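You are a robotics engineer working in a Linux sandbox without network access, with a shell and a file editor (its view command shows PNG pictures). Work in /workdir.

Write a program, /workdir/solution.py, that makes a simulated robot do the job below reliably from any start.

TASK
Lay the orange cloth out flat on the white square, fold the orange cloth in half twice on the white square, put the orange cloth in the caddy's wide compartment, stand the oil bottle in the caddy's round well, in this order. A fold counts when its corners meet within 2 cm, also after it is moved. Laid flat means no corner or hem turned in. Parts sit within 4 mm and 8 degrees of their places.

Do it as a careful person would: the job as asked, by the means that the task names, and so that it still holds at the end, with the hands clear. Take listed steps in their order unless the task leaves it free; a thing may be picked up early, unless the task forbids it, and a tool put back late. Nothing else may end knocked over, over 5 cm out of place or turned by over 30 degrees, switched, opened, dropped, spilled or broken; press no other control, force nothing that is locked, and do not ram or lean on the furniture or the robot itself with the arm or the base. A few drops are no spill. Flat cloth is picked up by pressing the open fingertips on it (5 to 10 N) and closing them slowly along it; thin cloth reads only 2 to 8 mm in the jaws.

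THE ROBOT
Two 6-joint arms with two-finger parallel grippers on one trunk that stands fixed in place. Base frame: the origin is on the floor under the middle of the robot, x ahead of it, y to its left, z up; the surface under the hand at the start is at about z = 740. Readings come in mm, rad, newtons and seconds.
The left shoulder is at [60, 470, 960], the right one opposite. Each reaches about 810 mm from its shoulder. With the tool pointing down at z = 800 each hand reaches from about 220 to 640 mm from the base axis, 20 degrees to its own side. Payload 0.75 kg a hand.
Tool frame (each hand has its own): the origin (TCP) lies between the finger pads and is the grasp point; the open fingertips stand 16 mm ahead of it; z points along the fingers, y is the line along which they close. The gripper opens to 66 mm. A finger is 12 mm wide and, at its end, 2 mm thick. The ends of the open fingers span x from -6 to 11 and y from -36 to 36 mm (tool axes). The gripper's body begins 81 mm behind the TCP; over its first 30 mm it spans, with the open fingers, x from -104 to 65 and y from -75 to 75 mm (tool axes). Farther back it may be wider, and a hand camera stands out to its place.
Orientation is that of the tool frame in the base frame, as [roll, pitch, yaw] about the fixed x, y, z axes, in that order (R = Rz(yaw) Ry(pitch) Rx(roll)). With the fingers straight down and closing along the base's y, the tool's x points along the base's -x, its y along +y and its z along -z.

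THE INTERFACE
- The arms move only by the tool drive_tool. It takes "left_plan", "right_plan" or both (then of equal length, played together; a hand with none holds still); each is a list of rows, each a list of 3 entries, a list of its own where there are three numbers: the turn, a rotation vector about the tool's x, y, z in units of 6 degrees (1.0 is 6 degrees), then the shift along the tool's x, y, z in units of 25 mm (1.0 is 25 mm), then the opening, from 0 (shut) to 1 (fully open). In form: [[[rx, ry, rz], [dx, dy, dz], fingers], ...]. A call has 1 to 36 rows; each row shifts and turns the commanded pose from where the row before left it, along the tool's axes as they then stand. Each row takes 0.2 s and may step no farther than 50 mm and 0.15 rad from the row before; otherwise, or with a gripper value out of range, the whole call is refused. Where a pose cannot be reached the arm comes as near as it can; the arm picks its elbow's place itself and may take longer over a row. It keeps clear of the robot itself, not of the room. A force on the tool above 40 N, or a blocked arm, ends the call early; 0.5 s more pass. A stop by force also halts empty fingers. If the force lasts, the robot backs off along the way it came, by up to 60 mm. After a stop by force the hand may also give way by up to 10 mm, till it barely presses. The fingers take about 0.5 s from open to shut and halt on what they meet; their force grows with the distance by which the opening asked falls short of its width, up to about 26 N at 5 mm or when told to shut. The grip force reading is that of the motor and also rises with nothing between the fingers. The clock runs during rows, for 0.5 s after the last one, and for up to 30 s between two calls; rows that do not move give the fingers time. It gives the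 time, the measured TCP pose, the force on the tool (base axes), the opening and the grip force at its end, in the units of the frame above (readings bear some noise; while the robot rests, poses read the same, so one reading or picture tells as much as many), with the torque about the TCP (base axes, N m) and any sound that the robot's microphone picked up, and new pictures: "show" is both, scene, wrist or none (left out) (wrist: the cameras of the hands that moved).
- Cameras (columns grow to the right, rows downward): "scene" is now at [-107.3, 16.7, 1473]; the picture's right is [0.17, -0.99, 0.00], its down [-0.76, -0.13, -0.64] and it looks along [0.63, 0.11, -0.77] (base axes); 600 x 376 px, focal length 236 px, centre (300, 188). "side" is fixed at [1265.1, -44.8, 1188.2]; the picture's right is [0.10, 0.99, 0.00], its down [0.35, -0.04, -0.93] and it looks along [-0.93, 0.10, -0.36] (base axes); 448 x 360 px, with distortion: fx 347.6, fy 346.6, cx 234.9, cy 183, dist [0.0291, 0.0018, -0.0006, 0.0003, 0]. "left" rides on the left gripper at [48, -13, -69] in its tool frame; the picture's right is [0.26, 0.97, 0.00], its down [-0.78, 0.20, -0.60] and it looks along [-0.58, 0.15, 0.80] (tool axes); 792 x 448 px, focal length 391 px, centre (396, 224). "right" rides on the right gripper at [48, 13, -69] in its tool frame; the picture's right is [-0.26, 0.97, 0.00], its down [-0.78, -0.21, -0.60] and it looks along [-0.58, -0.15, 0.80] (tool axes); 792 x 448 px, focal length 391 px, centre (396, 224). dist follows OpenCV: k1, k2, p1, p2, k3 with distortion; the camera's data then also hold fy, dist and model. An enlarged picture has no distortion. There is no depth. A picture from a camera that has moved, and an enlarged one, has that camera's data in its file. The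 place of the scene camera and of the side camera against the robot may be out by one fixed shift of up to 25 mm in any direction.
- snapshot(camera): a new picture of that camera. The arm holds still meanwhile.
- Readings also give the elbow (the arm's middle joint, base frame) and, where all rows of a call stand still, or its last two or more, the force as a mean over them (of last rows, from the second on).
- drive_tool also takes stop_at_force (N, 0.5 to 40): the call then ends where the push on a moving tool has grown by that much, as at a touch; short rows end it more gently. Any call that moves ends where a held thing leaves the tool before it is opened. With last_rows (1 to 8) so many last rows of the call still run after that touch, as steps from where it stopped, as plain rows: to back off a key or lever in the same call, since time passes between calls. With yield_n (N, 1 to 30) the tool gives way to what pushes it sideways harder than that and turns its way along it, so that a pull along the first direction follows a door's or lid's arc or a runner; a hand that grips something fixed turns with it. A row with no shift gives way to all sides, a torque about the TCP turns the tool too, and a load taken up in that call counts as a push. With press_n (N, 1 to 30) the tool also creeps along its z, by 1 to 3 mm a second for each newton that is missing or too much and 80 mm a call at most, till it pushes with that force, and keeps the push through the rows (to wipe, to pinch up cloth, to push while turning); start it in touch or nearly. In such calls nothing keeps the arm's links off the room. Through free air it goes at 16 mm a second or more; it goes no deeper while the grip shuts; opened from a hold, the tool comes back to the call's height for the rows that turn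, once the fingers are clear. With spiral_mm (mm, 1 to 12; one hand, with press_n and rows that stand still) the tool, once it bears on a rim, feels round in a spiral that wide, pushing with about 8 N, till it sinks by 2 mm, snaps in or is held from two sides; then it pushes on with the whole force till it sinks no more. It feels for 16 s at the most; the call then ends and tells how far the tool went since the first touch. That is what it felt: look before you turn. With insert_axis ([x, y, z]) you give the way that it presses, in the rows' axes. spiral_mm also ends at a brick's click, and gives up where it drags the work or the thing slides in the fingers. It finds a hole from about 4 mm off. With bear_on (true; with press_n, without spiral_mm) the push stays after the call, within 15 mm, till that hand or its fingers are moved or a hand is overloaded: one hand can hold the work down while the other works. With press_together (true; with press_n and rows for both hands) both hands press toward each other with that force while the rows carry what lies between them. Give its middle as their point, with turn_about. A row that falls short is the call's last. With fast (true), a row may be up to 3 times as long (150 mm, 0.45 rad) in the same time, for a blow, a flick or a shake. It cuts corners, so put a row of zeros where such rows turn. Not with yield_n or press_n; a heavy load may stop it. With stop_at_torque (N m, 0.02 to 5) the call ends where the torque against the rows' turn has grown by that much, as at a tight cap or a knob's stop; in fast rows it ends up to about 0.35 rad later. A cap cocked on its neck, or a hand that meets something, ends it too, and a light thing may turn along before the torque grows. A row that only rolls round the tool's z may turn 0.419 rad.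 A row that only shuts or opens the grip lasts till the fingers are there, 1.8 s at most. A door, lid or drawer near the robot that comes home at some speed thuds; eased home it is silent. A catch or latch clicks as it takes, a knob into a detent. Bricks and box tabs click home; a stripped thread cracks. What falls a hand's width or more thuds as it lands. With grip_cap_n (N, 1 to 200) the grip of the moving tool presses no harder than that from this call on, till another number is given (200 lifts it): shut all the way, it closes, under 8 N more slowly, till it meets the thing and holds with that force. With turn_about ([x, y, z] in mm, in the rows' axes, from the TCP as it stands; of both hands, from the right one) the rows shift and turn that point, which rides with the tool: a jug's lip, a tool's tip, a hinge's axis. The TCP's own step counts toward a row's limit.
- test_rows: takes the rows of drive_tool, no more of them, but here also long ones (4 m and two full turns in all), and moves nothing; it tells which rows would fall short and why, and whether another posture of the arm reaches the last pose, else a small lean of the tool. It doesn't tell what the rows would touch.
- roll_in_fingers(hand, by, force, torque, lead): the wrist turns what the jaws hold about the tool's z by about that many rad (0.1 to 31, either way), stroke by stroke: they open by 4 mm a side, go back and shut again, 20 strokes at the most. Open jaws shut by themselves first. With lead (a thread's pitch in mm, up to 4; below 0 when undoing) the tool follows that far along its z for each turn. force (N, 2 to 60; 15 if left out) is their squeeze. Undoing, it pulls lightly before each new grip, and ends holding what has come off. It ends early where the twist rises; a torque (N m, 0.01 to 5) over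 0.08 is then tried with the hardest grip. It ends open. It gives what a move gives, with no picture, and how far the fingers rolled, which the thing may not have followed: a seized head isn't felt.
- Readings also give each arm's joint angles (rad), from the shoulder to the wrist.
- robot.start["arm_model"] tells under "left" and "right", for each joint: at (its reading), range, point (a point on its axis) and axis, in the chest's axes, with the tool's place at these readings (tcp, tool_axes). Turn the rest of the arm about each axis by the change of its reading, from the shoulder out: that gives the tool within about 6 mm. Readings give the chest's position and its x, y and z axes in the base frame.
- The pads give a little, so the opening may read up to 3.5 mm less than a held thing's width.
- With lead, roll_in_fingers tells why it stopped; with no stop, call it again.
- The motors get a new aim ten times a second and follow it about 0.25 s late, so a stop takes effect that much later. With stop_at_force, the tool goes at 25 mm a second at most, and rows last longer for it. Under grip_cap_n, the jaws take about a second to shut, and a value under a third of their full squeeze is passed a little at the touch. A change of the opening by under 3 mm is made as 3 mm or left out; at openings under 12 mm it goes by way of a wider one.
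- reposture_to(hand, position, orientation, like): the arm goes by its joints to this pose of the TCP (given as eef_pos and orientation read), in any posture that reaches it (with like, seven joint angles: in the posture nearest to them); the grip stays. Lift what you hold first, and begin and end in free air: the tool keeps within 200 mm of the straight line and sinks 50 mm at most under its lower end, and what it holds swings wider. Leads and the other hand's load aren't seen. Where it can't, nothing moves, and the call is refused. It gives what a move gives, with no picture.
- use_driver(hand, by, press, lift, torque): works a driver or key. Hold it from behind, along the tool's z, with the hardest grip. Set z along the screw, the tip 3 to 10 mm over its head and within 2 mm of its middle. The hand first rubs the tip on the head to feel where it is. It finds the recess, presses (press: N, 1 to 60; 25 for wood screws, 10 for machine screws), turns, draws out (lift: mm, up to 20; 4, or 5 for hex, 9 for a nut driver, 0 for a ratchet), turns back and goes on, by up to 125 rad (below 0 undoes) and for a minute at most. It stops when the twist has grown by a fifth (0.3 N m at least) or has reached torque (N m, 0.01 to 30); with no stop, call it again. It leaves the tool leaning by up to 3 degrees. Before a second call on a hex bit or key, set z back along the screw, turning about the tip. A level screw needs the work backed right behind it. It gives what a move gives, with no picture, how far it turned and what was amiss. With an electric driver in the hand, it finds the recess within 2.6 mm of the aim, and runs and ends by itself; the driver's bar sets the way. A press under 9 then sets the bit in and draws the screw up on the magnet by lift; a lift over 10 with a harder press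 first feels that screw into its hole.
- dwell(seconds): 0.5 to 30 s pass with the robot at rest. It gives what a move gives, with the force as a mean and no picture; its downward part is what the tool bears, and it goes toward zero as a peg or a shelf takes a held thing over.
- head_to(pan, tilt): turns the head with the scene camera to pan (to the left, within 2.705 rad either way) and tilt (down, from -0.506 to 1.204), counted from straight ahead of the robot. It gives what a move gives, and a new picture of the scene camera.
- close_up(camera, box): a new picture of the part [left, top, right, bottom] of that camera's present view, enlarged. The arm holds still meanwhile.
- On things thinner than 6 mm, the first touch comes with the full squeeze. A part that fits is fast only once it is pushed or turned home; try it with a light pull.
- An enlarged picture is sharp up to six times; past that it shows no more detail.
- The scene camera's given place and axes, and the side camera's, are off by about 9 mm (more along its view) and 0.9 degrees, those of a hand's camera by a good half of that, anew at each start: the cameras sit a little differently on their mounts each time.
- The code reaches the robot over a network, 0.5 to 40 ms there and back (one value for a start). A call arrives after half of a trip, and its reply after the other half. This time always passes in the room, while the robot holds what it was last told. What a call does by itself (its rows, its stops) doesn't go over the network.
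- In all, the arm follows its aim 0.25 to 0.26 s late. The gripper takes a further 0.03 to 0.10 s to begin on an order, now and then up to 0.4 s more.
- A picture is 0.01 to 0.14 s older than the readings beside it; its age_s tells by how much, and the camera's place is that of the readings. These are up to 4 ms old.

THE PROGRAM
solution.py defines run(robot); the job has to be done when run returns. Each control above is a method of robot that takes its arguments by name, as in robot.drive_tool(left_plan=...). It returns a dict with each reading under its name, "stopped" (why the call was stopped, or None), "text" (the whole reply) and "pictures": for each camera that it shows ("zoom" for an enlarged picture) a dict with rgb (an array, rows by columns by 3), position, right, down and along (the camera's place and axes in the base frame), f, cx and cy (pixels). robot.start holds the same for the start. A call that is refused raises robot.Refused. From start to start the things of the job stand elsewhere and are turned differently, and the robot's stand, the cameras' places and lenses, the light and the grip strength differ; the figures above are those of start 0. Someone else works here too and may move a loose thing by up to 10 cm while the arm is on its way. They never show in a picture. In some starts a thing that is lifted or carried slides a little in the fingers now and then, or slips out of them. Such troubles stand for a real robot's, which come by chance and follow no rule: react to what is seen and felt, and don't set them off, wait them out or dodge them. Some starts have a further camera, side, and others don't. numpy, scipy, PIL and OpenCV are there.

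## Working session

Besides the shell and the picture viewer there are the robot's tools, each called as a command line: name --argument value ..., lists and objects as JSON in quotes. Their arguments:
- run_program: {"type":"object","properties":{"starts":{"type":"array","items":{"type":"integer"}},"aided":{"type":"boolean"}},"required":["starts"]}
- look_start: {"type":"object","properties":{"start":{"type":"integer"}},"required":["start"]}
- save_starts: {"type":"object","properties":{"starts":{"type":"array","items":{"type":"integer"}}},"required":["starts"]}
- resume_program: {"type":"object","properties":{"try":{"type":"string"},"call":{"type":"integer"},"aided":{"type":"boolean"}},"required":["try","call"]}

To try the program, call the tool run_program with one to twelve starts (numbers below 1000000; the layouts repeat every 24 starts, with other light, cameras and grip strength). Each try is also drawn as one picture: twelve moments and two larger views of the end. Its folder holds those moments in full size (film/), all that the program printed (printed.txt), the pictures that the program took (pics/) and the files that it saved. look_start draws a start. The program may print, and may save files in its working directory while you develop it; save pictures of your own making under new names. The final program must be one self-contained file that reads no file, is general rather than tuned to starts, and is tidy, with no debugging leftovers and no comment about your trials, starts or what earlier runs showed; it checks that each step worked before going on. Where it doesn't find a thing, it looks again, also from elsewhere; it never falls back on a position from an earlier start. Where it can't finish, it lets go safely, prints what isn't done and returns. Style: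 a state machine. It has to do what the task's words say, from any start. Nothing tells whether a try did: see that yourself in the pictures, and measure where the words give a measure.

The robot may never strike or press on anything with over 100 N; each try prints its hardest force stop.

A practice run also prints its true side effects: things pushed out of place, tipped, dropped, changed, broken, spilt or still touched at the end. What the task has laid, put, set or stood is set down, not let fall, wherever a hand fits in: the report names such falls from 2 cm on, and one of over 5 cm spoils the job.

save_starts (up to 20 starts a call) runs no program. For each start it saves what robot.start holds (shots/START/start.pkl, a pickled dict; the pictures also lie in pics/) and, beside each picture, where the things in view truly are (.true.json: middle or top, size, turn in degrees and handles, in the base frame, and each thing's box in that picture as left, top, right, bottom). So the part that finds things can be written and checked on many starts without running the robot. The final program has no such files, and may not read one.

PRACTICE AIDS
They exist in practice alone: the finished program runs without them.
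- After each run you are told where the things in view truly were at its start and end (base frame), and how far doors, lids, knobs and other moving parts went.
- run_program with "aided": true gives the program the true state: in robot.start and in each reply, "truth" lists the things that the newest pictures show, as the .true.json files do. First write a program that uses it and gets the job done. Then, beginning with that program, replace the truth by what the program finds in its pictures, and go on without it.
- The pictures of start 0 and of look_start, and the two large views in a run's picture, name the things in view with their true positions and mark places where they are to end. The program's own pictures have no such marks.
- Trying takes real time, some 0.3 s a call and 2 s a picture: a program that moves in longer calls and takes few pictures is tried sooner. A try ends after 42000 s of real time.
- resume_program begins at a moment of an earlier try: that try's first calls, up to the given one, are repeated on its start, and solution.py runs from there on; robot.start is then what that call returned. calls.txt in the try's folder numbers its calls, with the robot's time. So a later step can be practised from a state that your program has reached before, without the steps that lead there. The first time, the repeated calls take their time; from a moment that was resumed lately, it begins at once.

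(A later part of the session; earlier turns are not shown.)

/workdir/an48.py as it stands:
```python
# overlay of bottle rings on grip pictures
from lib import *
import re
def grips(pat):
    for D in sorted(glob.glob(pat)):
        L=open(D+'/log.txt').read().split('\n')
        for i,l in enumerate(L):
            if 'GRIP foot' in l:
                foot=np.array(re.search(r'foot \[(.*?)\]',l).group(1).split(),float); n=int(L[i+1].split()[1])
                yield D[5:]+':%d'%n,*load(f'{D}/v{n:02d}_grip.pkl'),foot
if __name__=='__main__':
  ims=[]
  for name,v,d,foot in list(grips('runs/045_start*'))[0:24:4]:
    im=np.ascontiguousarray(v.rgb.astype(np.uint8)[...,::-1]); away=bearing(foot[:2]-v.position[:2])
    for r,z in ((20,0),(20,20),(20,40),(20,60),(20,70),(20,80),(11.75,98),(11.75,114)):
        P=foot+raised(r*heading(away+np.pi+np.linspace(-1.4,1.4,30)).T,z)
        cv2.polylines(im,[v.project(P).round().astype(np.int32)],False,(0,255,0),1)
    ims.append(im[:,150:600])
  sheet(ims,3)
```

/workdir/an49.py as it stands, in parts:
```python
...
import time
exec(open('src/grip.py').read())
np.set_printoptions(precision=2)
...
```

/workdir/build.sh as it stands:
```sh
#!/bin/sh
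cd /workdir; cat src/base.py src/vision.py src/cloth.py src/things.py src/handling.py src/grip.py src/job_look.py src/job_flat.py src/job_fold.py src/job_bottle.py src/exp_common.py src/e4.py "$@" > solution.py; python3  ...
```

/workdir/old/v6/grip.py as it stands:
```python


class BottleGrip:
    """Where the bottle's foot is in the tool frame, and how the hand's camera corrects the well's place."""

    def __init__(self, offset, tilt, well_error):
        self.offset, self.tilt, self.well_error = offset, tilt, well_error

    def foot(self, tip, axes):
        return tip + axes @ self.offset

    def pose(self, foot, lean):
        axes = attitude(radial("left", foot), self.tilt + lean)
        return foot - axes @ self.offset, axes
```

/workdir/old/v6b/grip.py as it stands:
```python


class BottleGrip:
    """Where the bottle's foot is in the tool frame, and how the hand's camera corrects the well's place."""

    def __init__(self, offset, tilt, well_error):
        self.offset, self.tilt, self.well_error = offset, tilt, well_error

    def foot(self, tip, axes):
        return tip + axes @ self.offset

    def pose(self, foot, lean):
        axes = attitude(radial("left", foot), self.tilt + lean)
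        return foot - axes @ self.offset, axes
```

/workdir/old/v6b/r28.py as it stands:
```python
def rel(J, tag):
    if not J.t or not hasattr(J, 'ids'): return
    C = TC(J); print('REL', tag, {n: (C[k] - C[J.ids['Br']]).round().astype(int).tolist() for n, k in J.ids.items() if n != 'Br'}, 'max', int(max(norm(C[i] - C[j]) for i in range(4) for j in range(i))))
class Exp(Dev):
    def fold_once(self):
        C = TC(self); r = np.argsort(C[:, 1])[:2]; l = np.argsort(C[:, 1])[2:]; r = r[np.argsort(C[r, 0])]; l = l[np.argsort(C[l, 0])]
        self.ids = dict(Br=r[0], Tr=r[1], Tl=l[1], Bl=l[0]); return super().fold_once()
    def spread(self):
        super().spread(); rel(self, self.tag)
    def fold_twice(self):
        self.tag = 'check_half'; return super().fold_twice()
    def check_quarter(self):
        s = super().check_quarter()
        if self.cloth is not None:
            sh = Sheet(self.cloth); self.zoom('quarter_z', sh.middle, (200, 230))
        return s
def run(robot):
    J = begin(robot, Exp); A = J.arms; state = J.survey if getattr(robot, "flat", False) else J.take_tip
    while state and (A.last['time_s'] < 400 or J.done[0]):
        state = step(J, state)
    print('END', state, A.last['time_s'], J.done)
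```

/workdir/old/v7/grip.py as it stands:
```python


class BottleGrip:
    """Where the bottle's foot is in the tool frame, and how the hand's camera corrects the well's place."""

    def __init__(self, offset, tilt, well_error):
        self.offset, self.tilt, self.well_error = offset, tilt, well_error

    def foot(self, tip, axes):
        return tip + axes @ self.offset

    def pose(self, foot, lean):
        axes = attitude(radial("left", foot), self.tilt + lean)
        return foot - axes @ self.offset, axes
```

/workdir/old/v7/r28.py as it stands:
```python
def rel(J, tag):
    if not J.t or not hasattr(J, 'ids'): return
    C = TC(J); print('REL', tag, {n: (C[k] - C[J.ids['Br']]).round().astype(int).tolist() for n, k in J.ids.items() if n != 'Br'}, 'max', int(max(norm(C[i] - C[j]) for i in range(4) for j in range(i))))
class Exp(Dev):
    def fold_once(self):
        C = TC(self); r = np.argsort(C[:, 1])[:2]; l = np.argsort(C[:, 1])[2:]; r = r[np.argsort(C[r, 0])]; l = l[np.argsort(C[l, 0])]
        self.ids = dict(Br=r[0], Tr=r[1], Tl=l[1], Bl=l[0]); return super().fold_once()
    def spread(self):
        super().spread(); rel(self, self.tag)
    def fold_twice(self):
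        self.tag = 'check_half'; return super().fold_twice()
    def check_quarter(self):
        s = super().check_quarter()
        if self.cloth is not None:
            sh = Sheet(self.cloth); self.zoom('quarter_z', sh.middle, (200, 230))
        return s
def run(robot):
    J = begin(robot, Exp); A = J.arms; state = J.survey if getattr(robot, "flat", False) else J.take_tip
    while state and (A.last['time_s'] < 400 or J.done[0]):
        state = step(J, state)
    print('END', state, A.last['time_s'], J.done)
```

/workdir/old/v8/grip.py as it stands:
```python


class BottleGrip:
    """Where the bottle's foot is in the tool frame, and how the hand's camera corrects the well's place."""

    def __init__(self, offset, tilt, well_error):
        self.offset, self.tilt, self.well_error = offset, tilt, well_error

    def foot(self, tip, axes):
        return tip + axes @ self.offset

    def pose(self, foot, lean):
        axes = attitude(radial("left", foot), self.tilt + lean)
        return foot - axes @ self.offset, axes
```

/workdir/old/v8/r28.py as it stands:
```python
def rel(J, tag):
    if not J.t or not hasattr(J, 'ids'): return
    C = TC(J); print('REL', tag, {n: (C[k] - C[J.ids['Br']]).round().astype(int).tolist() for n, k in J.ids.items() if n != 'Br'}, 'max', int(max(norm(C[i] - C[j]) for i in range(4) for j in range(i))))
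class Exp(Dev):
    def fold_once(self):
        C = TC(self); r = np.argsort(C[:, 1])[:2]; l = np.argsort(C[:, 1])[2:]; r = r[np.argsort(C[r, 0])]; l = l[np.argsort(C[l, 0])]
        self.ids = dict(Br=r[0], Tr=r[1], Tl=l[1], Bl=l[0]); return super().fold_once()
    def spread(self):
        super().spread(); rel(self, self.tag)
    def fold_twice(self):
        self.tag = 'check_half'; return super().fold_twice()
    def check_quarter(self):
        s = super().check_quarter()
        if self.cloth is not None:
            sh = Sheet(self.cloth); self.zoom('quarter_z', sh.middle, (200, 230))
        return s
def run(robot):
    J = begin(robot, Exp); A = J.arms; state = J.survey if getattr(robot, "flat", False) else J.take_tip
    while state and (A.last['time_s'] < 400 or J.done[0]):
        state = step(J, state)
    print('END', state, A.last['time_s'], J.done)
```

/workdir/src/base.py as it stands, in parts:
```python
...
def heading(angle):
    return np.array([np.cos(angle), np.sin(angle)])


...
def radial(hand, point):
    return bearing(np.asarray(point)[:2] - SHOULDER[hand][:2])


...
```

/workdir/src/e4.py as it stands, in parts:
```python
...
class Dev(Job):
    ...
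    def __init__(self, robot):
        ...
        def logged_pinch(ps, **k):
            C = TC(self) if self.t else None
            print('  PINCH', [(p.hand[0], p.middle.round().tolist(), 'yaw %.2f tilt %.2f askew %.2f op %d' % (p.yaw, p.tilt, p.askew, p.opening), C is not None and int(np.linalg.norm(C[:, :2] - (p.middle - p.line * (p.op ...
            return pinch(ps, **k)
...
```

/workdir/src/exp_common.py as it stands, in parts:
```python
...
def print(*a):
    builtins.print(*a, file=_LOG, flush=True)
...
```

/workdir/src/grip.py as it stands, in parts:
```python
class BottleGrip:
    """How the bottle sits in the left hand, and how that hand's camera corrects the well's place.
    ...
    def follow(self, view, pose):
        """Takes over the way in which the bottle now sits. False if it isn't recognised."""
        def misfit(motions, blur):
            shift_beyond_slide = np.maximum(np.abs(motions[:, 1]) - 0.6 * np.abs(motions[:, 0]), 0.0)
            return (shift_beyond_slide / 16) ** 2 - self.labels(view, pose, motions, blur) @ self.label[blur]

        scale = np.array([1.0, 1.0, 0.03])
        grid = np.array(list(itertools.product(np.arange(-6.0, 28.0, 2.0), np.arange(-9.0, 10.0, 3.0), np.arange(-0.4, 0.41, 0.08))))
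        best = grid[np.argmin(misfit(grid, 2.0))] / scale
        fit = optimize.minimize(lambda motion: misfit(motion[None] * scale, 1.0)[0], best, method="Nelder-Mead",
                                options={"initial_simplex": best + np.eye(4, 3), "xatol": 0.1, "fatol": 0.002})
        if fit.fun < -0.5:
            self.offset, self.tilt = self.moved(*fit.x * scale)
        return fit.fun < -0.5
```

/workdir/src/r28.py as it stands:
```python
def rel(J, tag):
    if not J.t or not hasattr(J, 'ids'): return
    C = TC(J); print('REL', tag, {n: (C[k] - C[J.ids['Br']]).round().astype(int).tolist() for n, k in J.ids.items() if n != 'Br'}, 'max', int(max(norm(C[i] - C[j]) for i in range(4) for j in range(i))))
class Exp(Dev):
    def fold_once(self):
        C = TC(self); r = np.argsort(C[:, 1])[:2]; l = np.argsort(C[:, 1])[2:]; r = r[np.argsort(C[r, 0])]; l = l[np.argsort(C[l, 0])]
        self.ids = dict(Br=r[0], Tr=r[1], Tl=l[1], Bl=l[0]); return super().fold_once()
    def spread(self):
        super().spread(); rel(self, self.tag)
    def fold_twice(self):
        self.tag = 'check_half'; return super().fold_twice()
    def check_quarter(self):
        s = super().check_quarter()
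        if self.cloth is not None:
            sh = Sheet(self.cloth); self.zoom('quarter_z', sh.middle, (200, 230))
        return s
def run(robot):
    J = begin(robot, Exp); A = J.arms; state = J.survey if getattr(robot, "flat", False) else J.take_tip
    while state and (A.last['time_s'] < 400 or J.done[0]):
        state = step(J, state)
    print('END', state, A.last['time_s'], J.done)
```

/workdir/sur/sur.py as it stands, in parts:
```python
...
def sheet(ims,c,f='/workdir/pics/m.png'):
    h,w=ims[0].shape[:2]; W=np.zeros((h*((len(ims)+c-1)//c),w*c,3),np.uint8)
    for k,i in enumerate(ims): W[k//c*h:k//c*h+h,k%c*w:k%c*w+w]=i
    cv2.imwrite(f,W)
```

run_program --starts '[34,47]' --aided true

```text
start 34: the program ran to its end; ended at 58 s after 42 calls; force stops 0; side effects: none; picture: runs/049_start34/film.png
truly, at the start (base frame, mm): orange cloth middle [535.0, -362.0, 762.0], its own corners [[576.0, -358.0, 741.0], [517.0, -273.0, 741.0], [608.0, -326.0, 783.0], [471.0, -487.0, 741.0]], 22% lying open; white square top [600.0, 10.0, 740.0], turned -90.0 degrees; caddy's wide compartment top [575.0, 340.0, 746.0], turned -90.0 degrees; brown oil bottle middle [597.0, 520.0, 797.0], turned -93.0 degrees
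truly, at the end (base frame, mm): orange cloth middle [535.0, -362.0, 762.0], its own corners [[576.0, -358.0, 741.0], [517.0, -273.0, 741.0], [608.0, -326.0, 783.0], [471.0, -487.0, 741.0]], 22% lying open; white square top [600.0, 10.0, 740.0], turned -90.0 degrees; caddy's wide compartment top [575.0, 340.0, 746.0], turned -90.0 degrees; brown oil bottle middle [702.0, 341.0, 803.0], turned -111.0 degrees

start 47: the program ran to its end; ended at 53 s after 38 calls; force stops 0; side effects: none; picture: runs/049_start47/film.png
truly, at the start (base frame, mm): orange cloth middle [555.0, -325.0, 757.0], its own corners [[602.0, -328.0, 741.0], [532.0, -244.0, 741.0], [492.0, -267.0, 744.0], [532.0, -482.0, 741.0]], 27% lying open; white square top [600.0, 10.0, 740.0], turned -90.0 degrees; caddy's wide compartment top [575.0, 340.0, 746.0], turned -90.0 degrees; brown oil bottle middle [587.0, 497.0, 797.0], turned -94.0 degrees
truly, at the end (base frame, mm): orange cloth middle [555.0, -325.0, 757.0], its own corners [[602.0, -328.0, 741.0], [532.0, -244.0, 741.0], [492.0, -267.0, 744.0], [532.0, -482.0, 741.0]], 27% lying open; white square top [600.0, 10.0, 740.0], turned -90.0 degrees; caddy's wide compartment top [576.0, 340.0, 746.0], turned -90.0 degrees; brown oil bottle middle [703.0, 339.0, 803.0], turned -112.0 degrees
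```

```bash
cd /workdir; for s in 34 47; do grep -v "LOOK\|STATE" runs/049_start$s/log.txt | sed -n '/## take_bottle/,$p' | cut -c1-170; done; ./build.sh src/r28.py; mkdir -p old/v9; cp src/*.py old/v9/
```

```text
## take_bottle 19.9 call 16
   well [101.2 329.9] yaw 0.01 covered 0
  look_down<take_bottle    t=23.3 | l [666.  350.5 860.2] lag[1.1 2.4 2.2] F[3 0 4] w66.0
  look_down<take_bottle    t=24.1 | l [666.  350.6 859.7] lag[1.1 2.5 1.7] F[3 1 5] w66.0
  look_down<take_bottle    t=26.0 | l [578.8 517.6 887.2] lag[-2.6  0.  -0.8] F[3 0 4] w66.0
  look_down<take_bottle    t=26.7 | l [578.5 517.6 886.7] lag[-2.9  0.  -1.3] F[0 0 3] w66.0
  take_bottle<<module>     t=29.4 | l [598.8 518.9 798.2] lag[ 0.2 -0.4 -1.8] F[-6 -2  2] w37.4
  take_bottle<<module>     t=30.1 | l [599.1 518.9 798.1] lag[ 0.6 -0.4 -1.9] F[-7  0  3] w37.4
## carry_bottle 30.1 call 23
  move_bottle<carry_bottle t=32.9 | l [690.7 491.4 810.2] lag[-2.6  0.8 -1.9] F[-17  -2   0] w37.4
  watch_grip<watch_grip    t=33.6 | l [691.8 491.1 810.4] lag[-1.5  0.5 -1.7] F[-17   0   0] w37.4
   GRIP foot [688.7 490.9 751.9] True changed [0.5 0.  0.2] swing 0.00 well_error [ 0.6 -1.6] None
   well [101.2 330.5] yaw 0.01 covered 0
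  move_bottle<carry_bottle t=35.6 | l [691.  490.  850.8] lag[-2.4 -0.6 -5.7] F[ 1  1 -9] w37.4
  watch_grip<watch_grip    t=36.4 | l [691.2 490.1 851.2] lag[-2.2 -0.5 -5.3] F[ 2  0 -8] w37.4
   GRIP foot [688.1 489.9 793.3] True changed [ 0.1  0.  -0.2] swing 0.00 well_error [ 0.6 -1.6] None
  move_bottle<carry_bottle t=40.1 | l [702.9 337.1 853. ] lag[-2.5 -1.3 -2.9] F[-21   3  -1] w37.4
  watch_grip<watch_grip    t=40.9 | l [703.3 337.  853.2] lag[-2.1 -1.4 -2.7] F[-21   4  -1] w37.4
   GRIP foot [700.1 337.6 795.2] True changed [ 0.2  0.  -0.1] swing 0.01 well_error [ 0.6 -1.6] None
## insert_bottle 40.9 call 30
  move_bottle<insert_bottle t=42.5 | l [689.4 339.9 844.4] lag[-1.8 -1.5 -3.7] F[17 -6 -7] w37.4
  move_bottle<insert_bottle t=43.8 | l [688.3 343.8 838.4] lag[-0.6  0.1  0.3] F[ 8 -1 -1] w37.4
  move_bottle<insert_bottle t=46.1 | l [708.2 338.2 825. ] lag[ 1.3 -1.9  1.9] F[ 5 -1  3] w37.4
  move_bottle<insert_bottle t=47.2 | l [709.  338.2 815.1] lag[ 2.1 -1.9  9. ] F[-1  1  9] w37.4
## leave_bottle 47.2 call 34
  watch_grip<watch_grip    t=48.0 | l [708.8 338.  814.2] lag[ 1.9 -2.1  8.1] F[0 0 7] w37.4
   GRIP foot [700.5 339.5 757.7] True changed [ 5.3  0.  -4.6] swing 0.08 well_error [ 0.6 -1.6] None
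  STOP drive_tool stopped in row 1 (left hand): the force on the tool changed by as much as was asked; the commanded pose now lies on the row's line, as far along as the 
  leave_bottle<<module>    CUT t=51.4 | l [706.2 338.4 805.3] lag[ 0.1 -0.1 -0.1] F[10 -3 -1] w37.4
  leave_bottle<<module>    t=53.1 | l [705.9 339.4 805. ] lag[-0.3  1.  -0.3] F[5 0 0] w66.0
  leave_bottle<<module>    t=54.7 | l [684.  342.9 914.2] lag[-2.   0.3 -1.2] F[ 2  0 -5] w66.0
## check_bottle 54.7 call 40
END None 57.6 [False, False, False, True]
## take_bottle 19.4 call 16
   well [ 98.3 330.4] yaw 0.01 covered 0
  look_down<take_bottle    t=22.9 | l [651.8 359.6 861.3] lag[-0.8 -0.   3.3] F[3 0 4] w66.0
  look_down<take_bottle    t=23.6 | l [652.3 359.6 860.7] lag[-0.3  0.   2.7] F[3 0 5] w66.0
  look_down<take_bottle    t=25.4 | l [559.4 508.2 885.7] lag[-0.8  2.5 -2.3] F[5 0 3] w66.0
  look_down<take_bottle    t=26.1 | l [559.3 508.1 885.4] lag[-0.9  2.4 -2.6] F[2 1 2] w66.0
  take_bottle<<module>     t=29.1 | l [568.8 507.8 801.2] lag[-0.6  1.3  1.2] F[-6  1  2] w37.0
  take_bottle<<module>     t=29.8 | l [568.9 507.8 801.2] lag[-0.5  1.2  1.2] F[-4  1  2] w37.0
## carry_bottle 29.8 call 23
  move_bottle<carry_bottle t=33.0 | l [676.8 504.2 814.3] lag[-3.5  1.6 -0.9] F[-17   0  -1] w37.0
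  watch_grip<watch_grip    t=33.6 | l [677.1 504.1 814.5] lag[-3.2  1.5 -0.7] F[-17  -1   0] w37.0
   GRIP foot [675.3 504.1 753.7] True changed [-0.4  0.  -0.3] swing -0.00 well_error [-2.7 -0.5] None
   well [ 98.3 331.1] yaw 0.02 covered 0
  move_bottle<carry_bottle t=35.6 | l [677.5 503.  853.2] lag[-2.8  0.4 -5.5] F[ 2  0 -8] w37.0
  watch_grip<watch_grip    t=36.3 | l [677.5 503.  853.6] lag[-2.8  0.3 -5.1] F[ 1  1 -8] w37.0
   GRIP foot [675.1 502.9 792.2] True changed [-0.2  0.   0.3] swing 0.00 well_error [-2.7 -0.5] None
  move_bottle<carry_bottle t=40.0 | l [686.4 351.3 858.3] lag[-2.1 -0.6 -1.1] F[-20   3  -2] w37.0
  watch_grip<watch_grip    t=40.7 | l [686.4 351.2 858.3] lag[-2.1 -0.7 -1.1] F[-19   4  -1] w37.0
   GRIP foot [681.9 351.8 793.1] True changed [3.9 0.  2.7] swing 0.04 well_error [-2.7 -0.5] None
## insert_bottle 40.7 call 30
  move_bottle<insert_bottle t=42.2 | l [672.4 354.1 850.3] lag[-0.7 -0.7 -4.6] F[16 -3 -6] w37.0
  move_bottle<insert_bottle t=43.5 | l [670.3 355.9 845.6] lag[ 0.5 -0.3  0.7] F[ 5 -1 -2] w37.0
  move_bottle<insert_bottle t=46.0 | l [687.1 353.4 827.6] lag[-2.8  1.  -2.7] F[-8  1  2] w37.0
  move_bottle<insert_bottle t=47.2 | l [689.2 352.  814.3] lag[-0.6 -0.4  1. ] F[2 0 3] w37.0
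## leave_bottle 47.2 call 34
  leave_bottle<<module>    t=48.7 | l [689.3 351.8 814.7] lag[ 0.1 -0.2  0.4] F[13 -3 -1] w66.0
  leave_bottle<<module>    t=50.2 | l [668.7 357.1 922.1] lag[-1.8  1.6 -2.3] F[ 1  0 -7] w66.0
## check_bottle 50.2 call 36
END None 52.9 [False, False, False, True]
```

```bash
cd /workdir; cat > an50.py <<'EOF'
from an48 import *
import time
src=open('src/grip.py').read().replace("        if fit.fun < -0.5:","        self.dbg = fit.x*scale, round(fit.fun,2), round(misfit(np.zeros((1,3)),1.0)[0],2)\n        if fit.fun < -0.5:")
exec(src)
np.set_printoptions(precision=2,suppress=True)
last=None; ims=[]
for name,v,d,foot in list(grips('runs/049_start*'))+list(grips('runs/045_start32'))+list(grips('runs/045_start47')):
    pose=d['hands']['left'][:2]; k=name.split(':')[0]
    ims.append(np.ascontiguousarray(v.rgb.astype(np.uint8)[...,::-1])[:,150:600])
    if k!=last:
        yaw=radial('left',foot); tilt=float(np.arcsin(pose[1][:2,2]@heading(yaw)))
        g=BottleGrip(foot,tilt,0,v,pose); last=k
    else:
        t=time.time(); m=g.follow(v,pose); print(name,'tilt %.2f'%g.tilt,g.offset-g.first[0],m,g.dbg,'%.1fs'%(time.time()-t))
sheet(ims[:12],4)
EOF
python3 an50.py
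```

```text
049_start34:5 tilt 0.46 [ 0.04  0.   -0.11] True (array([-0.08,  0.4 ,  0.01]), np.float64(-0.99), np.float64(-0.92)) 0.4s
049_start34:6 tilt 0.46 [-0.16  0.   -0.18] True (array([-0.24,  0.5 ,  0.01]), np.float64(-0.84), np.float64(-0.72)) 0.4s
049_start34:7 tilt 0.55 [ 5.3   0.   -4.46] True (array([-1.35, -1.  ,  0.09]), np.float64(-0.82), np.float64(-0.24)) 0.6s
049_start47:5 tilt 0.41 [0.54 0.   0.87] True (array([0.99, 0.8 , 0.01]), np.float64(-0.93), np.float64(-0.89)) 0.5s
049_start47:6 tilt 0.44 [4.29 0.   3.17] True (array([4.58, 0.17, 0.04]), np.float64(-0.75), np.float64(0.03)) 0.5s
045_start32:32 tilt 0.26 [4.91 0.   5.89] True (array([6.61, 2.74, 0.09]), np.float64(-0.74), np.float64(-0.37)) 0.4s
045_start47:30 tilt 0.40 [0.44 0.   1.45] True (array([1.52, 1.02, 0.01]), np.float64(-0.96), np.float64(-0.94)) 0.5s
045_start47:31 tilt 0.49 [ 6.43  0.   -3.65] True (array([-0.52,  1.45,  0.11]), np.float64(-0.92), np.float64(-0.19)) 0.5s
045_start47:32 tilt 0.62 [13.06  0.   -9.49] True (array([-2.1 ,  2.68,  0.23]), np.float64(-0.82), np.float64(0.22)) 0.4s
045_start47:33 tilt 0.69 [ 16.55   0.   -13.31] True (array([-3.16,  3.67,  0.31]), np.float64(-0.7), np.float64(-0.02)) 0.4s
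```

View /workdir/pics/m.png

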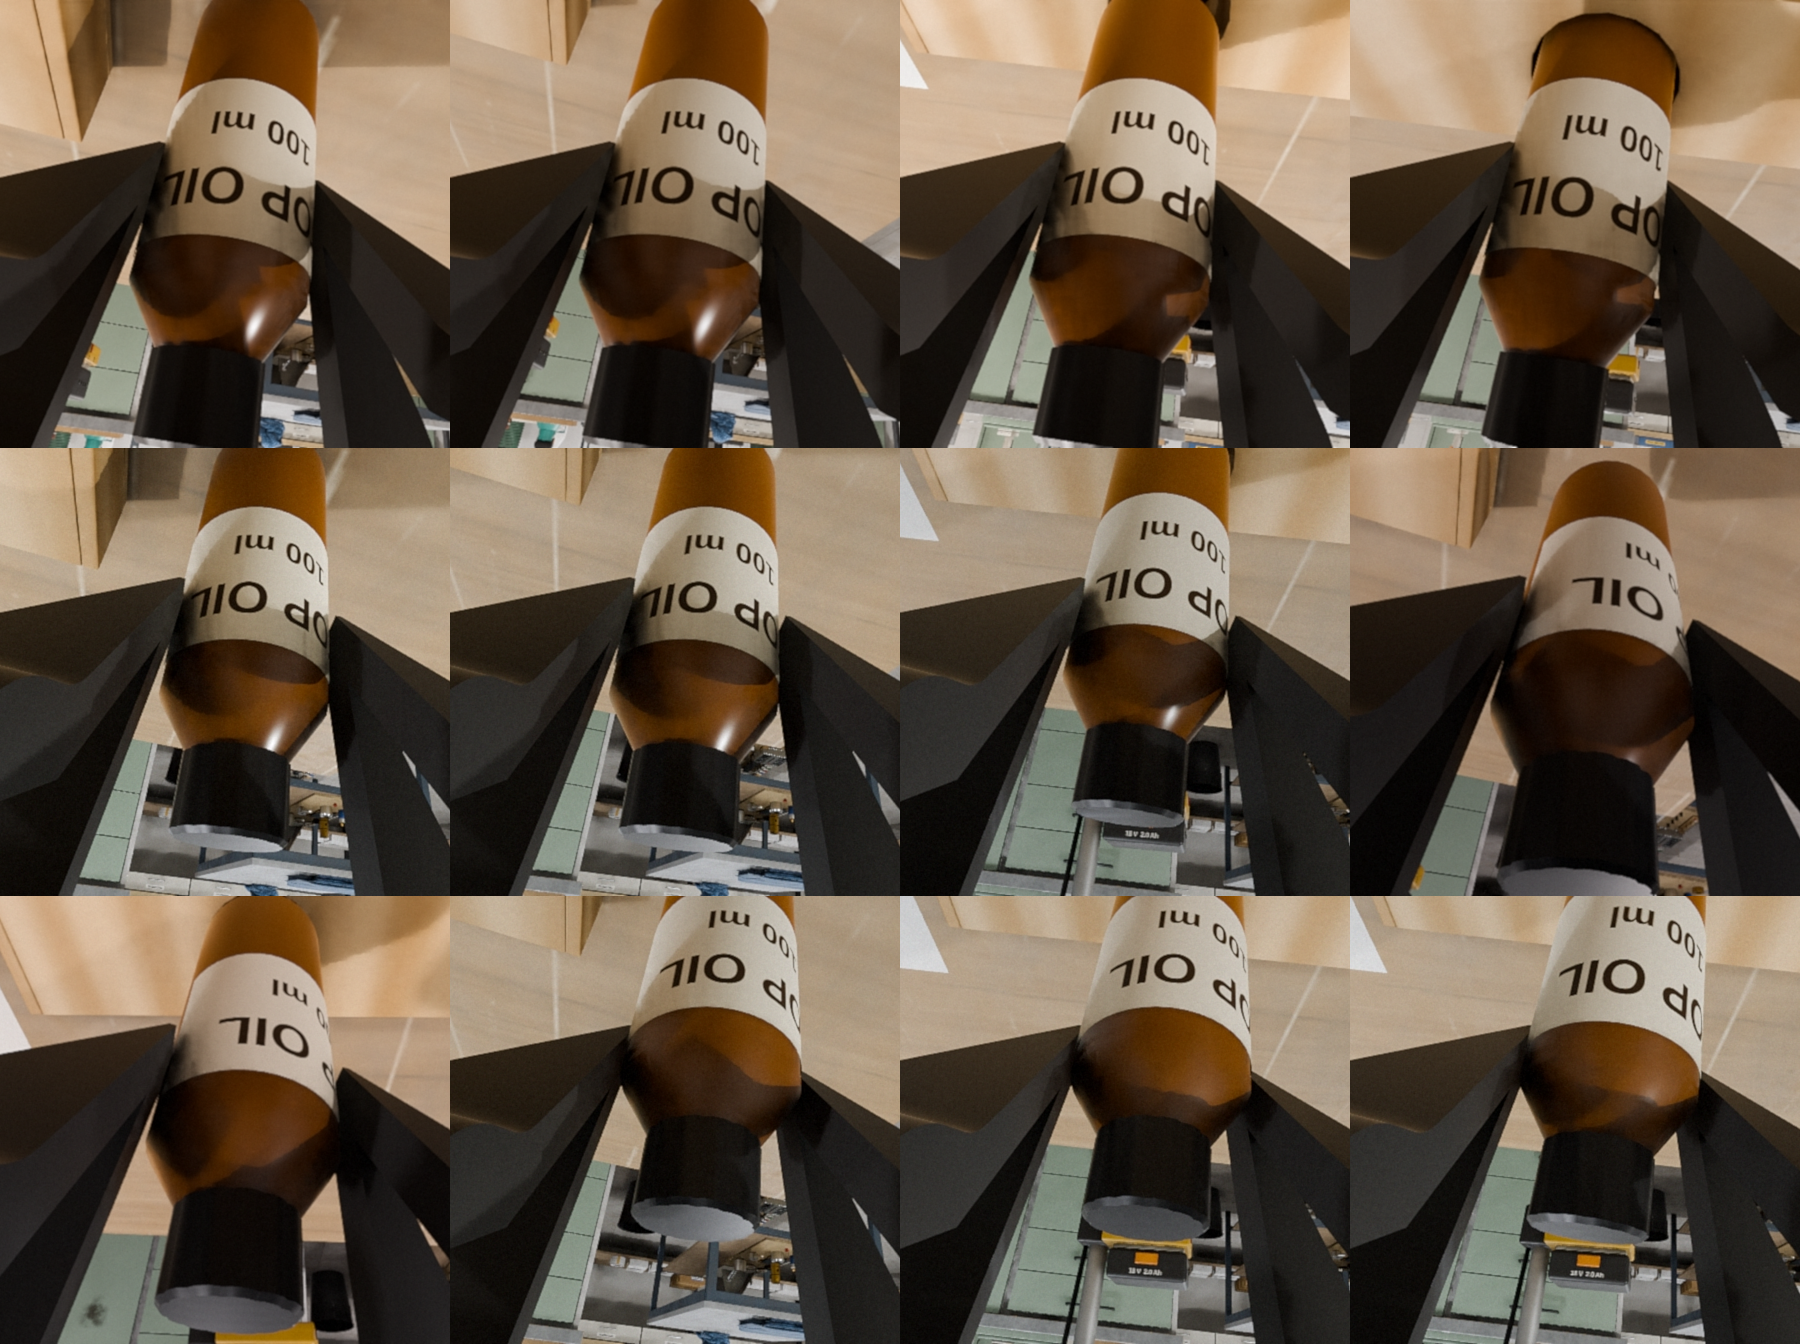

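```bash
cd /workdir; ./build.sh src/r28.py
```

```text
(no output)
```

run_program --starts '[29,30,31,33,34,35,36,38,39,44,45,46]' --aided true

```text
start 29: the program ran to its end; ended at 279 s after 172 calls; force stops 0; side effects: none; picture: runs/050_start29/film.png
truly, at the start (base frame, mm): orange cloth middle [518.0, -290.0, 761.0], its own corners [[554.0, -300.0, 741.0], [523.0, -195.0, 744.0], [572.0, -290.0, 769.0], [472.0, -413.0, 741.0]], 21% lying open; white square top [500.0, 110.0, 740.0], turned -90.0 degrees; caddy's wide compartment top [475.0, 440.0, 746.0], turned -90.0 degrees; brown oil bottle middle [514.0, 602.0, 797.0], turned -68.0 degrees; wooden care caddy middle [500.0, 440.0, 760.0], turned -90.0 degrees
truly, at the end (base frame, mm): orange cloth middle [472.0, 455.0, 750.0], its own corners [[545.0, 380.0, 755.0], [541.0, 385.0, 763.0], [546.0, 389.0, 763.0], [544.0, 383.0, 750.0]], 26% lying open; white square top [500.0, 110.0, 740.0], turned -90.0 degrees; caddy's wide compartment top [475.0, 440.0, 746.0], turned -90.0 degrees; brown oil bottle middle [603.0, 439.0, 803.0], turned -88.0 degrees; wooden care caddy middle [500.0, 440.0, 760.0], turned -90.0 degrees

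start 30: the program ran to its end; ended at 340 s after 208 calls; force stops 0; side effects: none; picture: runs/050_start30/film.png
truly, at the start (base frame, mm): orange cloth middle [511.0, -379.0, 759.0], its own corners [[560.0, -370.0, 741.0], [484.0, -304.0, 741.0], [477.0, -313.0, 806.0], [458.0, -516.0, 741.0]], 25% lying open; white square top [500.0, 10.0, 740.0], turned -90.0 degrees; caddy's wide compartment top [475.0, 340.0, 746.0], turned -90.0 degrees; brown oil bottle middle [506.0, 508.0, 797.0], turned -90.0 degrees; wooden care caddy middle [500.0, 340.0, 760.0], turned -90.0 degrees
truly, at the end (base frame, mm): orange cloth middle [474.0, 351.0, 750.0], its own corners [[539.0, 278.0, 768.0], [546.0, 285.0, 748.0], [553.0, 286.0, 747.0], [538.0, 292.0, 768.0]], 27% lying open; white square top [500.0, 10.0, 740.0], turned -90.0 degrees; caddy's wide compartment top [474.0, 340.0, 746.0], turned -90.0 degrees; brown oil bottle middle [601.0, 339.0, 803.0], turned -111.0 degrees

start 31: the program ran to its end; ended at 234 s after 148 calls; force stops 0; side effects: none; picture: runs/050_start31/film.png
truly, at the start (base frame, mm): orange cloth middle [457.0, -335.0, 760.0], its own corners [[511.0, -348.0, 741.0], [453.0, -252.0, 742.0], [395.0, -275.0, 799.0], [393.0, -444.0, 741.0]], 25% lying open; white square top [450.0, 60.0, 740.0], turned -90.0 degrees; caddy's wide compartment top [425.0, 390.0, 746.0], turned -90.0 degrees; brown oil bottle middle [419.0, 572.0, 797.0], turned -117.0 degrees; wooden care caddy middle [450.0, 390.0, 760.0], turned -90.0 degrees
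truly, at the end (base frame, mm): orange cloth middle [421.0, 405.0, 750.0], its own corners [[502.0, 346.0, 761.0], [499.0, 343.0, 752.0], [503.0, 339.0, 755.0], [501.0, 348.0, 756.0]], 26% lying open; white square top [450.0, 60.0, 740.0], turned -90.0 degrees; caddy's wide compartment top [425.0, 390.0, 746.0], turned -90.0 degrees; brown oil bottle middle [552.0, 391.0, 803.0], turned -143.0 degrees; wooden care caddy middle [450.0, 390.0, 760.0], turned -90.0 degrees

start 33: the program ran to its end; ended at 402 s after 247 calls; force stops 0; side effects: none; picture: runs/050_start33/film.png
truly, at the start (base frame, mm): orange cloth middle [476.0, -310.0, 761.0], its own corners [[512.0, -328.0, 741.0], [482.0, -206.0, 742.0], [535.0, -262.0, 770.0], [392.0, -409.0, 741.0]], 21% lying open; white square top [550.0, 60.0, 740.0], turned -90.0 degrees; caddy's wide compartment top [525.0, 390.0, 746.0], turned -90.0 degrees; brown oil bottle middle [563.0, 564.0, 797.0], turned -68.0 degrees; wooden care caddy middle [550.0, 390.0, 760.0], turned -90.0 degrees
truly, at the end (base frame, mm): orange cloth middle [414.0, 76.0, 742.0], its own corners [[276.0, 212.0, 745.0], [553.0, 227.0, 741.0], [555.0, -86.0, 741.0], [272.0, -59.0, 746.0]], 97% lying open; white square top [550.0, 60.0, 740.0], turned -90.0 degrees; caddy's wide compartment top [525.0, 390.0, 746.0], turned -90.0 degrees; brown oil bottle middle [563.0, 564.0, 797.0], turned -68.0 degrees; wooden care caddy middle [550.0, 390.0, 760.0], turned -90.0 degrees; cutlery insert leaflet middle [781.0, 120.0, 558.0], turned -90.0 degrees

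start 34: the program ran to its end; ended at 386 s after 259 calls; force stops 0; side effects: none; picture: runs/050_start34/film.png
truly, at the start (base frame, mm): orange cloth middle [535.0, -362.0, 762.0], its own corners [[576.0, -358.0, 741.0], [517.0, -273.0, 741.0], [608.0, -326.0, 783.0], [471.0, -487.0, 741.0]], 22% lying open; white square top [600.0, 10.0, 740.0], turned -90.0 degrees; caddy's wide compartment top [575.0, 340.0, 746.0], turned -90.0 degrees; brown oil bottle middle [597.0, 520.0, 797.0], turned -93.0 degrees
truly, at the end (base frame, mm): orange cloth middle [495.0, -56.0, 744.0], its own corners [[554.0, -147.0, 741.0], [560.0, -136.0, 749.0], [566.0, -124.0, 741.0], [564.0, -126.0, 742.0]], 28% lying open; white square top [600.0, 10.0, 740.0], turned -90.0 degrees; caddy's wide compartment top [575.0, 340.0, 746.0], turned -90.0 degrees; brown oil bottle middle [597.0, 520.0, 797.0], turned -93.0 degrees

start 35: the program ran to its end; ended at 257 s after 171 calls; force stops 0; side effects: none; picture: runs/050_start35/film.png
truly, at the start (base frame, mm): orange cloth middle [500.0, -407.0, 759.0], its own corners [[553.0, -402.0, 741.0], [499.0, -300.0, 741.0], [449.0, -411.0, 776.0], [479.0, -518.0, 741.0]], 26% lying open; white square top [500.0, -90.0, 740.0], turned -90.0 degrees; caddy's wide compartment top [475.0, 240.0, 746.0], turned -90.0 degrees; brown oil bottle middle [464.0, 423.0, 797.0], turned -123.0 degrees; wooden care caddy middle [500.0, 240.0, 760.0], turned -90.0 degrees
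truly, at the end (base frame, mm): orange cloth middle [468.0, 251.0, 750.0], its own corners [[541.0, 182.0, 759.0], [540.0, 184.0, 749.0], [543.0, 180.0, 752.0], [539.0, 174.0, 752.0]], 26% lying open; white square top [500.0, -90.0, 740.0], turned -90.0 degrees; caddy's wide compartment top [476.0, 240.0, 746.0], turned -90.0 degrees; brown oil bottle middle [603.0, 240.0, 803.0], turned -139.0 degrees

start 36: the program ran to its end; ended at 479 s after 302 calls; force stops 0; side effects: none; picture: runs/050_start36/film.png
truly, at the start (base frame, mm): orange cloth middle [587.0, -316.0, 760.0], its own corners [[631.0, -327.0, 741.0], [594.0, -217.0, 741.0], [642.0, -306.0, 763.0], [489.0, -402.0, 741.0]], 22% lying open; white square top [600.0, 10.0, 740.0], turned -90.0 degrees; caddy's wide compartment top [575.0, 340.0, 746.0], turned -90.0 degrees; brown oil bottle middle [567.0, 528.0, 797.0], turned -84.0 degrees
truly, at the end (base frame, mm): orange cloth middle [493.0, -52.0, 744.0], its own corners [[567.0, -123.0, 743.0], [564.0, -121.0, 741.0], [557.0, -132.0, 755.0], [545.0, -133.0, 750.0]], 27% lying open; white square top [600.0, 10.0, 740.0], turned -90.0 degrees; caddy's wide compartment top [575.0, 340.0, 746.0], turned -90.0 degrees; brown oil bottle middle [567.0, 528.0, 797.0], turned -84.0 degrees

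start 38: the program ran to its end; ended at 214 s after 140 calls; force stops 0; side effects: none; picture: runs/050_start38/film.png
truly, at the start (base frame, mm): orange cloth middle [504.0, -298.0, 760.0], its own corners [[549.0, -288.0, 741.0], [474.0, -231.0, 741.0], [510.0, -263.0, 827.0], [447.0, -435.0, 742.0]], 25% lying open; white square top [500.0, 10.0, 740.0], turned -90.0 degrees; caddy's wide compartment top [475.0, 340.0, 746.0], turned -90.0 degrees; brown oil bottle middle [491.0, 498.0, 797.0], turned -75.0 degrees
truly, at the end (base frame, mm): orange cloth middle [472.0, 352.0, 750.0], its own corners [[545.0, 277.0, 748.0], [543.0, 291.0, 751.0], [538.0, 274.0, 754.0], [545.0, 277.0, 756.0]], 27% lying open; white square top [500.0, 10.0, 740.0], turned -90.0 degrees; caddy's wide compartment top [474.0, 340.0, 746.0], turned -90.0 degrees; brown oil bottle middle [601.0, 340.0, 803.0], turned -92.0 degrees

start 39: the program ran to its end; ended at 345 s after 219 calls; force stops 0; side effects: none; picture: runs/050_start39/film.png
truly, at the start (base frame, mm): orange cloth middle [441.0, -340.0, 759.0], its own corners [[483.0, -342.0, 741.0], [428.0, -242.0, 741.0], [504.0, -328.0, 779.0], [363.0, -446.0, 741.0]], 21% lying open; white square top [400.0, 10.0, 740.0], turned -90.0 degrees; caddy's wide compartment top [375.0, 340.0, 746.0], turned -90.0 degrees; brown oil bottle middle [386.0, 507.0, 797.0], turned -117.0 degrees; wooden care caddy middle [400.0, 340.0, 760.0], turned -90.0 degrees
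truly, at the end (base frame, mm): orange cloth middle [373.0, 346.0, 750.0], its own corners [[435.0, 265.0, 747.0], [434.0, 269.0, 757.0], [447.0, 274.0, 747.0], [442.0, 278.0, 762.0]], 27% lying open; white square top [400.0, 10.0, 740.0], turned -90.0 degrees; caddy's wide compartment top [374.0, 340.0, 746.0], turned -90.0 degrees; brown oil bottle middle [501.0, 338.0, 803.0], turned -141.0 degrees; wooden care caddy middle [399.0, 340.0, 760.0], turned -90.0 degrees

start 44: the program ran to its end; ended at 361 s after 228 calls; force stops 0; side effects: none; picture: runs/050_start44/film.png
truly, at the start (base frame, mm): orange cloth middle [537.0, -344.0, 764.0], its own corners [[583.0, -349.0, 741.0], [553.0, -247.0, 741.0], [600.0, -309.0, 781.0], [504.0, -446.0, 741.0]], 20% lying open; white square top [550.0, 60.0, 740.0], turned -90.0 degrees; caddy's wide compartment top [525.0, 390.0, 746.0], turned -90.0 degrees; brown oil bottle middle [501.0, 539.0, 797.0], turned -88.0 degrees; wooden care caddy middle [550.0, 390.0, 760.0], turned -90.0 degrees
truly, at the end (base frame, mm): orange cloth middle [521.0, 398.0, 750.0], its own corners [[590.0, 323.0, 756.0], [592.0, 325.0, 756.0], [590.0, 329.0, 747.0], [590.0, 326.0, 759.0]], 26% lying open; white square top [550.0, 60.0, 740.0], turned -90.0 degrees; caddy's wide compartment top [524.0, 390.0, 746.0], turned -90.0 degrees; brown oil bottle middle [652.0, 391.0, 803.0], turned -104.0 degrees

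start 45: the program ran to its end; ended at 405 s after 259 calls; force stops 0; side effects: none; picture: runs/050_start45/film.png
truly, at the start (base frame, mm): orange cloth middle [429.0, -349.0, 761.0], its own corners [[471.0, -359.0, 741.0], [425.0, -254.0, 741.0], [488.0, -318.0, 756.0], [384.0, -457.0, 743.0]], 19% lying open; white square top [400.0, 10.0, 740.0], turned -90.0 degrees; caddy's wide compartment top [375.0, 340.0, 746.0], turned -90.0 degrees; brown oil bottle middle [368.0, 504.0, 797.0], turned -94.0 degrees; wooden care caddy middle [400.0, 340.0, 760.0], turned -90.0 degrees
truly, at the end (base frame, mm): orange cloth middle [449.0, 13.0, 742.0], its own corners [[589.0, -151.0, 744.0], [300.0, -138.0, 744.0], [306.0, 176.0, 741.0], [587.0, 147.0, 758.0]], 99% lying open; white square top [400.0, 10.0, 740.0], turned -90.0 degrees; caddy's wide compartment top [375.0, 340.0, 746.0], turned -90.0 degrees; brown oil bottle middle [368.0, 504.0, 797.0], turned -94.0 degrees; wooden care caddy middle [400.0, 340.0, 760.0], turned -90.0 degrees

start 46: the program ran to its end; ended at 250 s after 160 calls; force stops 0; side effects: none; picture: runs/050_start46/film.png
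truly, at the start (base frame, mm): orange cloth middle [500.0, -410.0, 763.0], its own corners [[546.0, -429.0, 741.0], [493.0, -331.0, 741.0], [545.0, -390.0, 782.0], [485.0, -514.0, 741.0]], 20% lying open; white square top [500.0, 10.0, 740.0], turned -90.0 degrees; caddy's wide compartment top [475.0, 340.0, 746.0], turned -90.0 degrees; brown oil bottle middle [510.0, 513.0, 797.0], turned -81.0 degrees
truly, at the end (base frame, mm): orange cloth middle [476.0, 345.0, 750.0], its own corners [[544.0, 267.0, 749.0], [540.0, 274.0, 756.0], [546.0, 272.0, 749.0], [546.0, 270.0, 750.0]], 26% lying open; white square top [500.0, 10.0, 740.0], turned -90.0 degrees; caddy's wide compartment top [475.0, 340.0, 746.0], turned -90.0 degrees; brown oil bottle middle [602.0, 341.0, 803.0], turned -100.0 degrees
```

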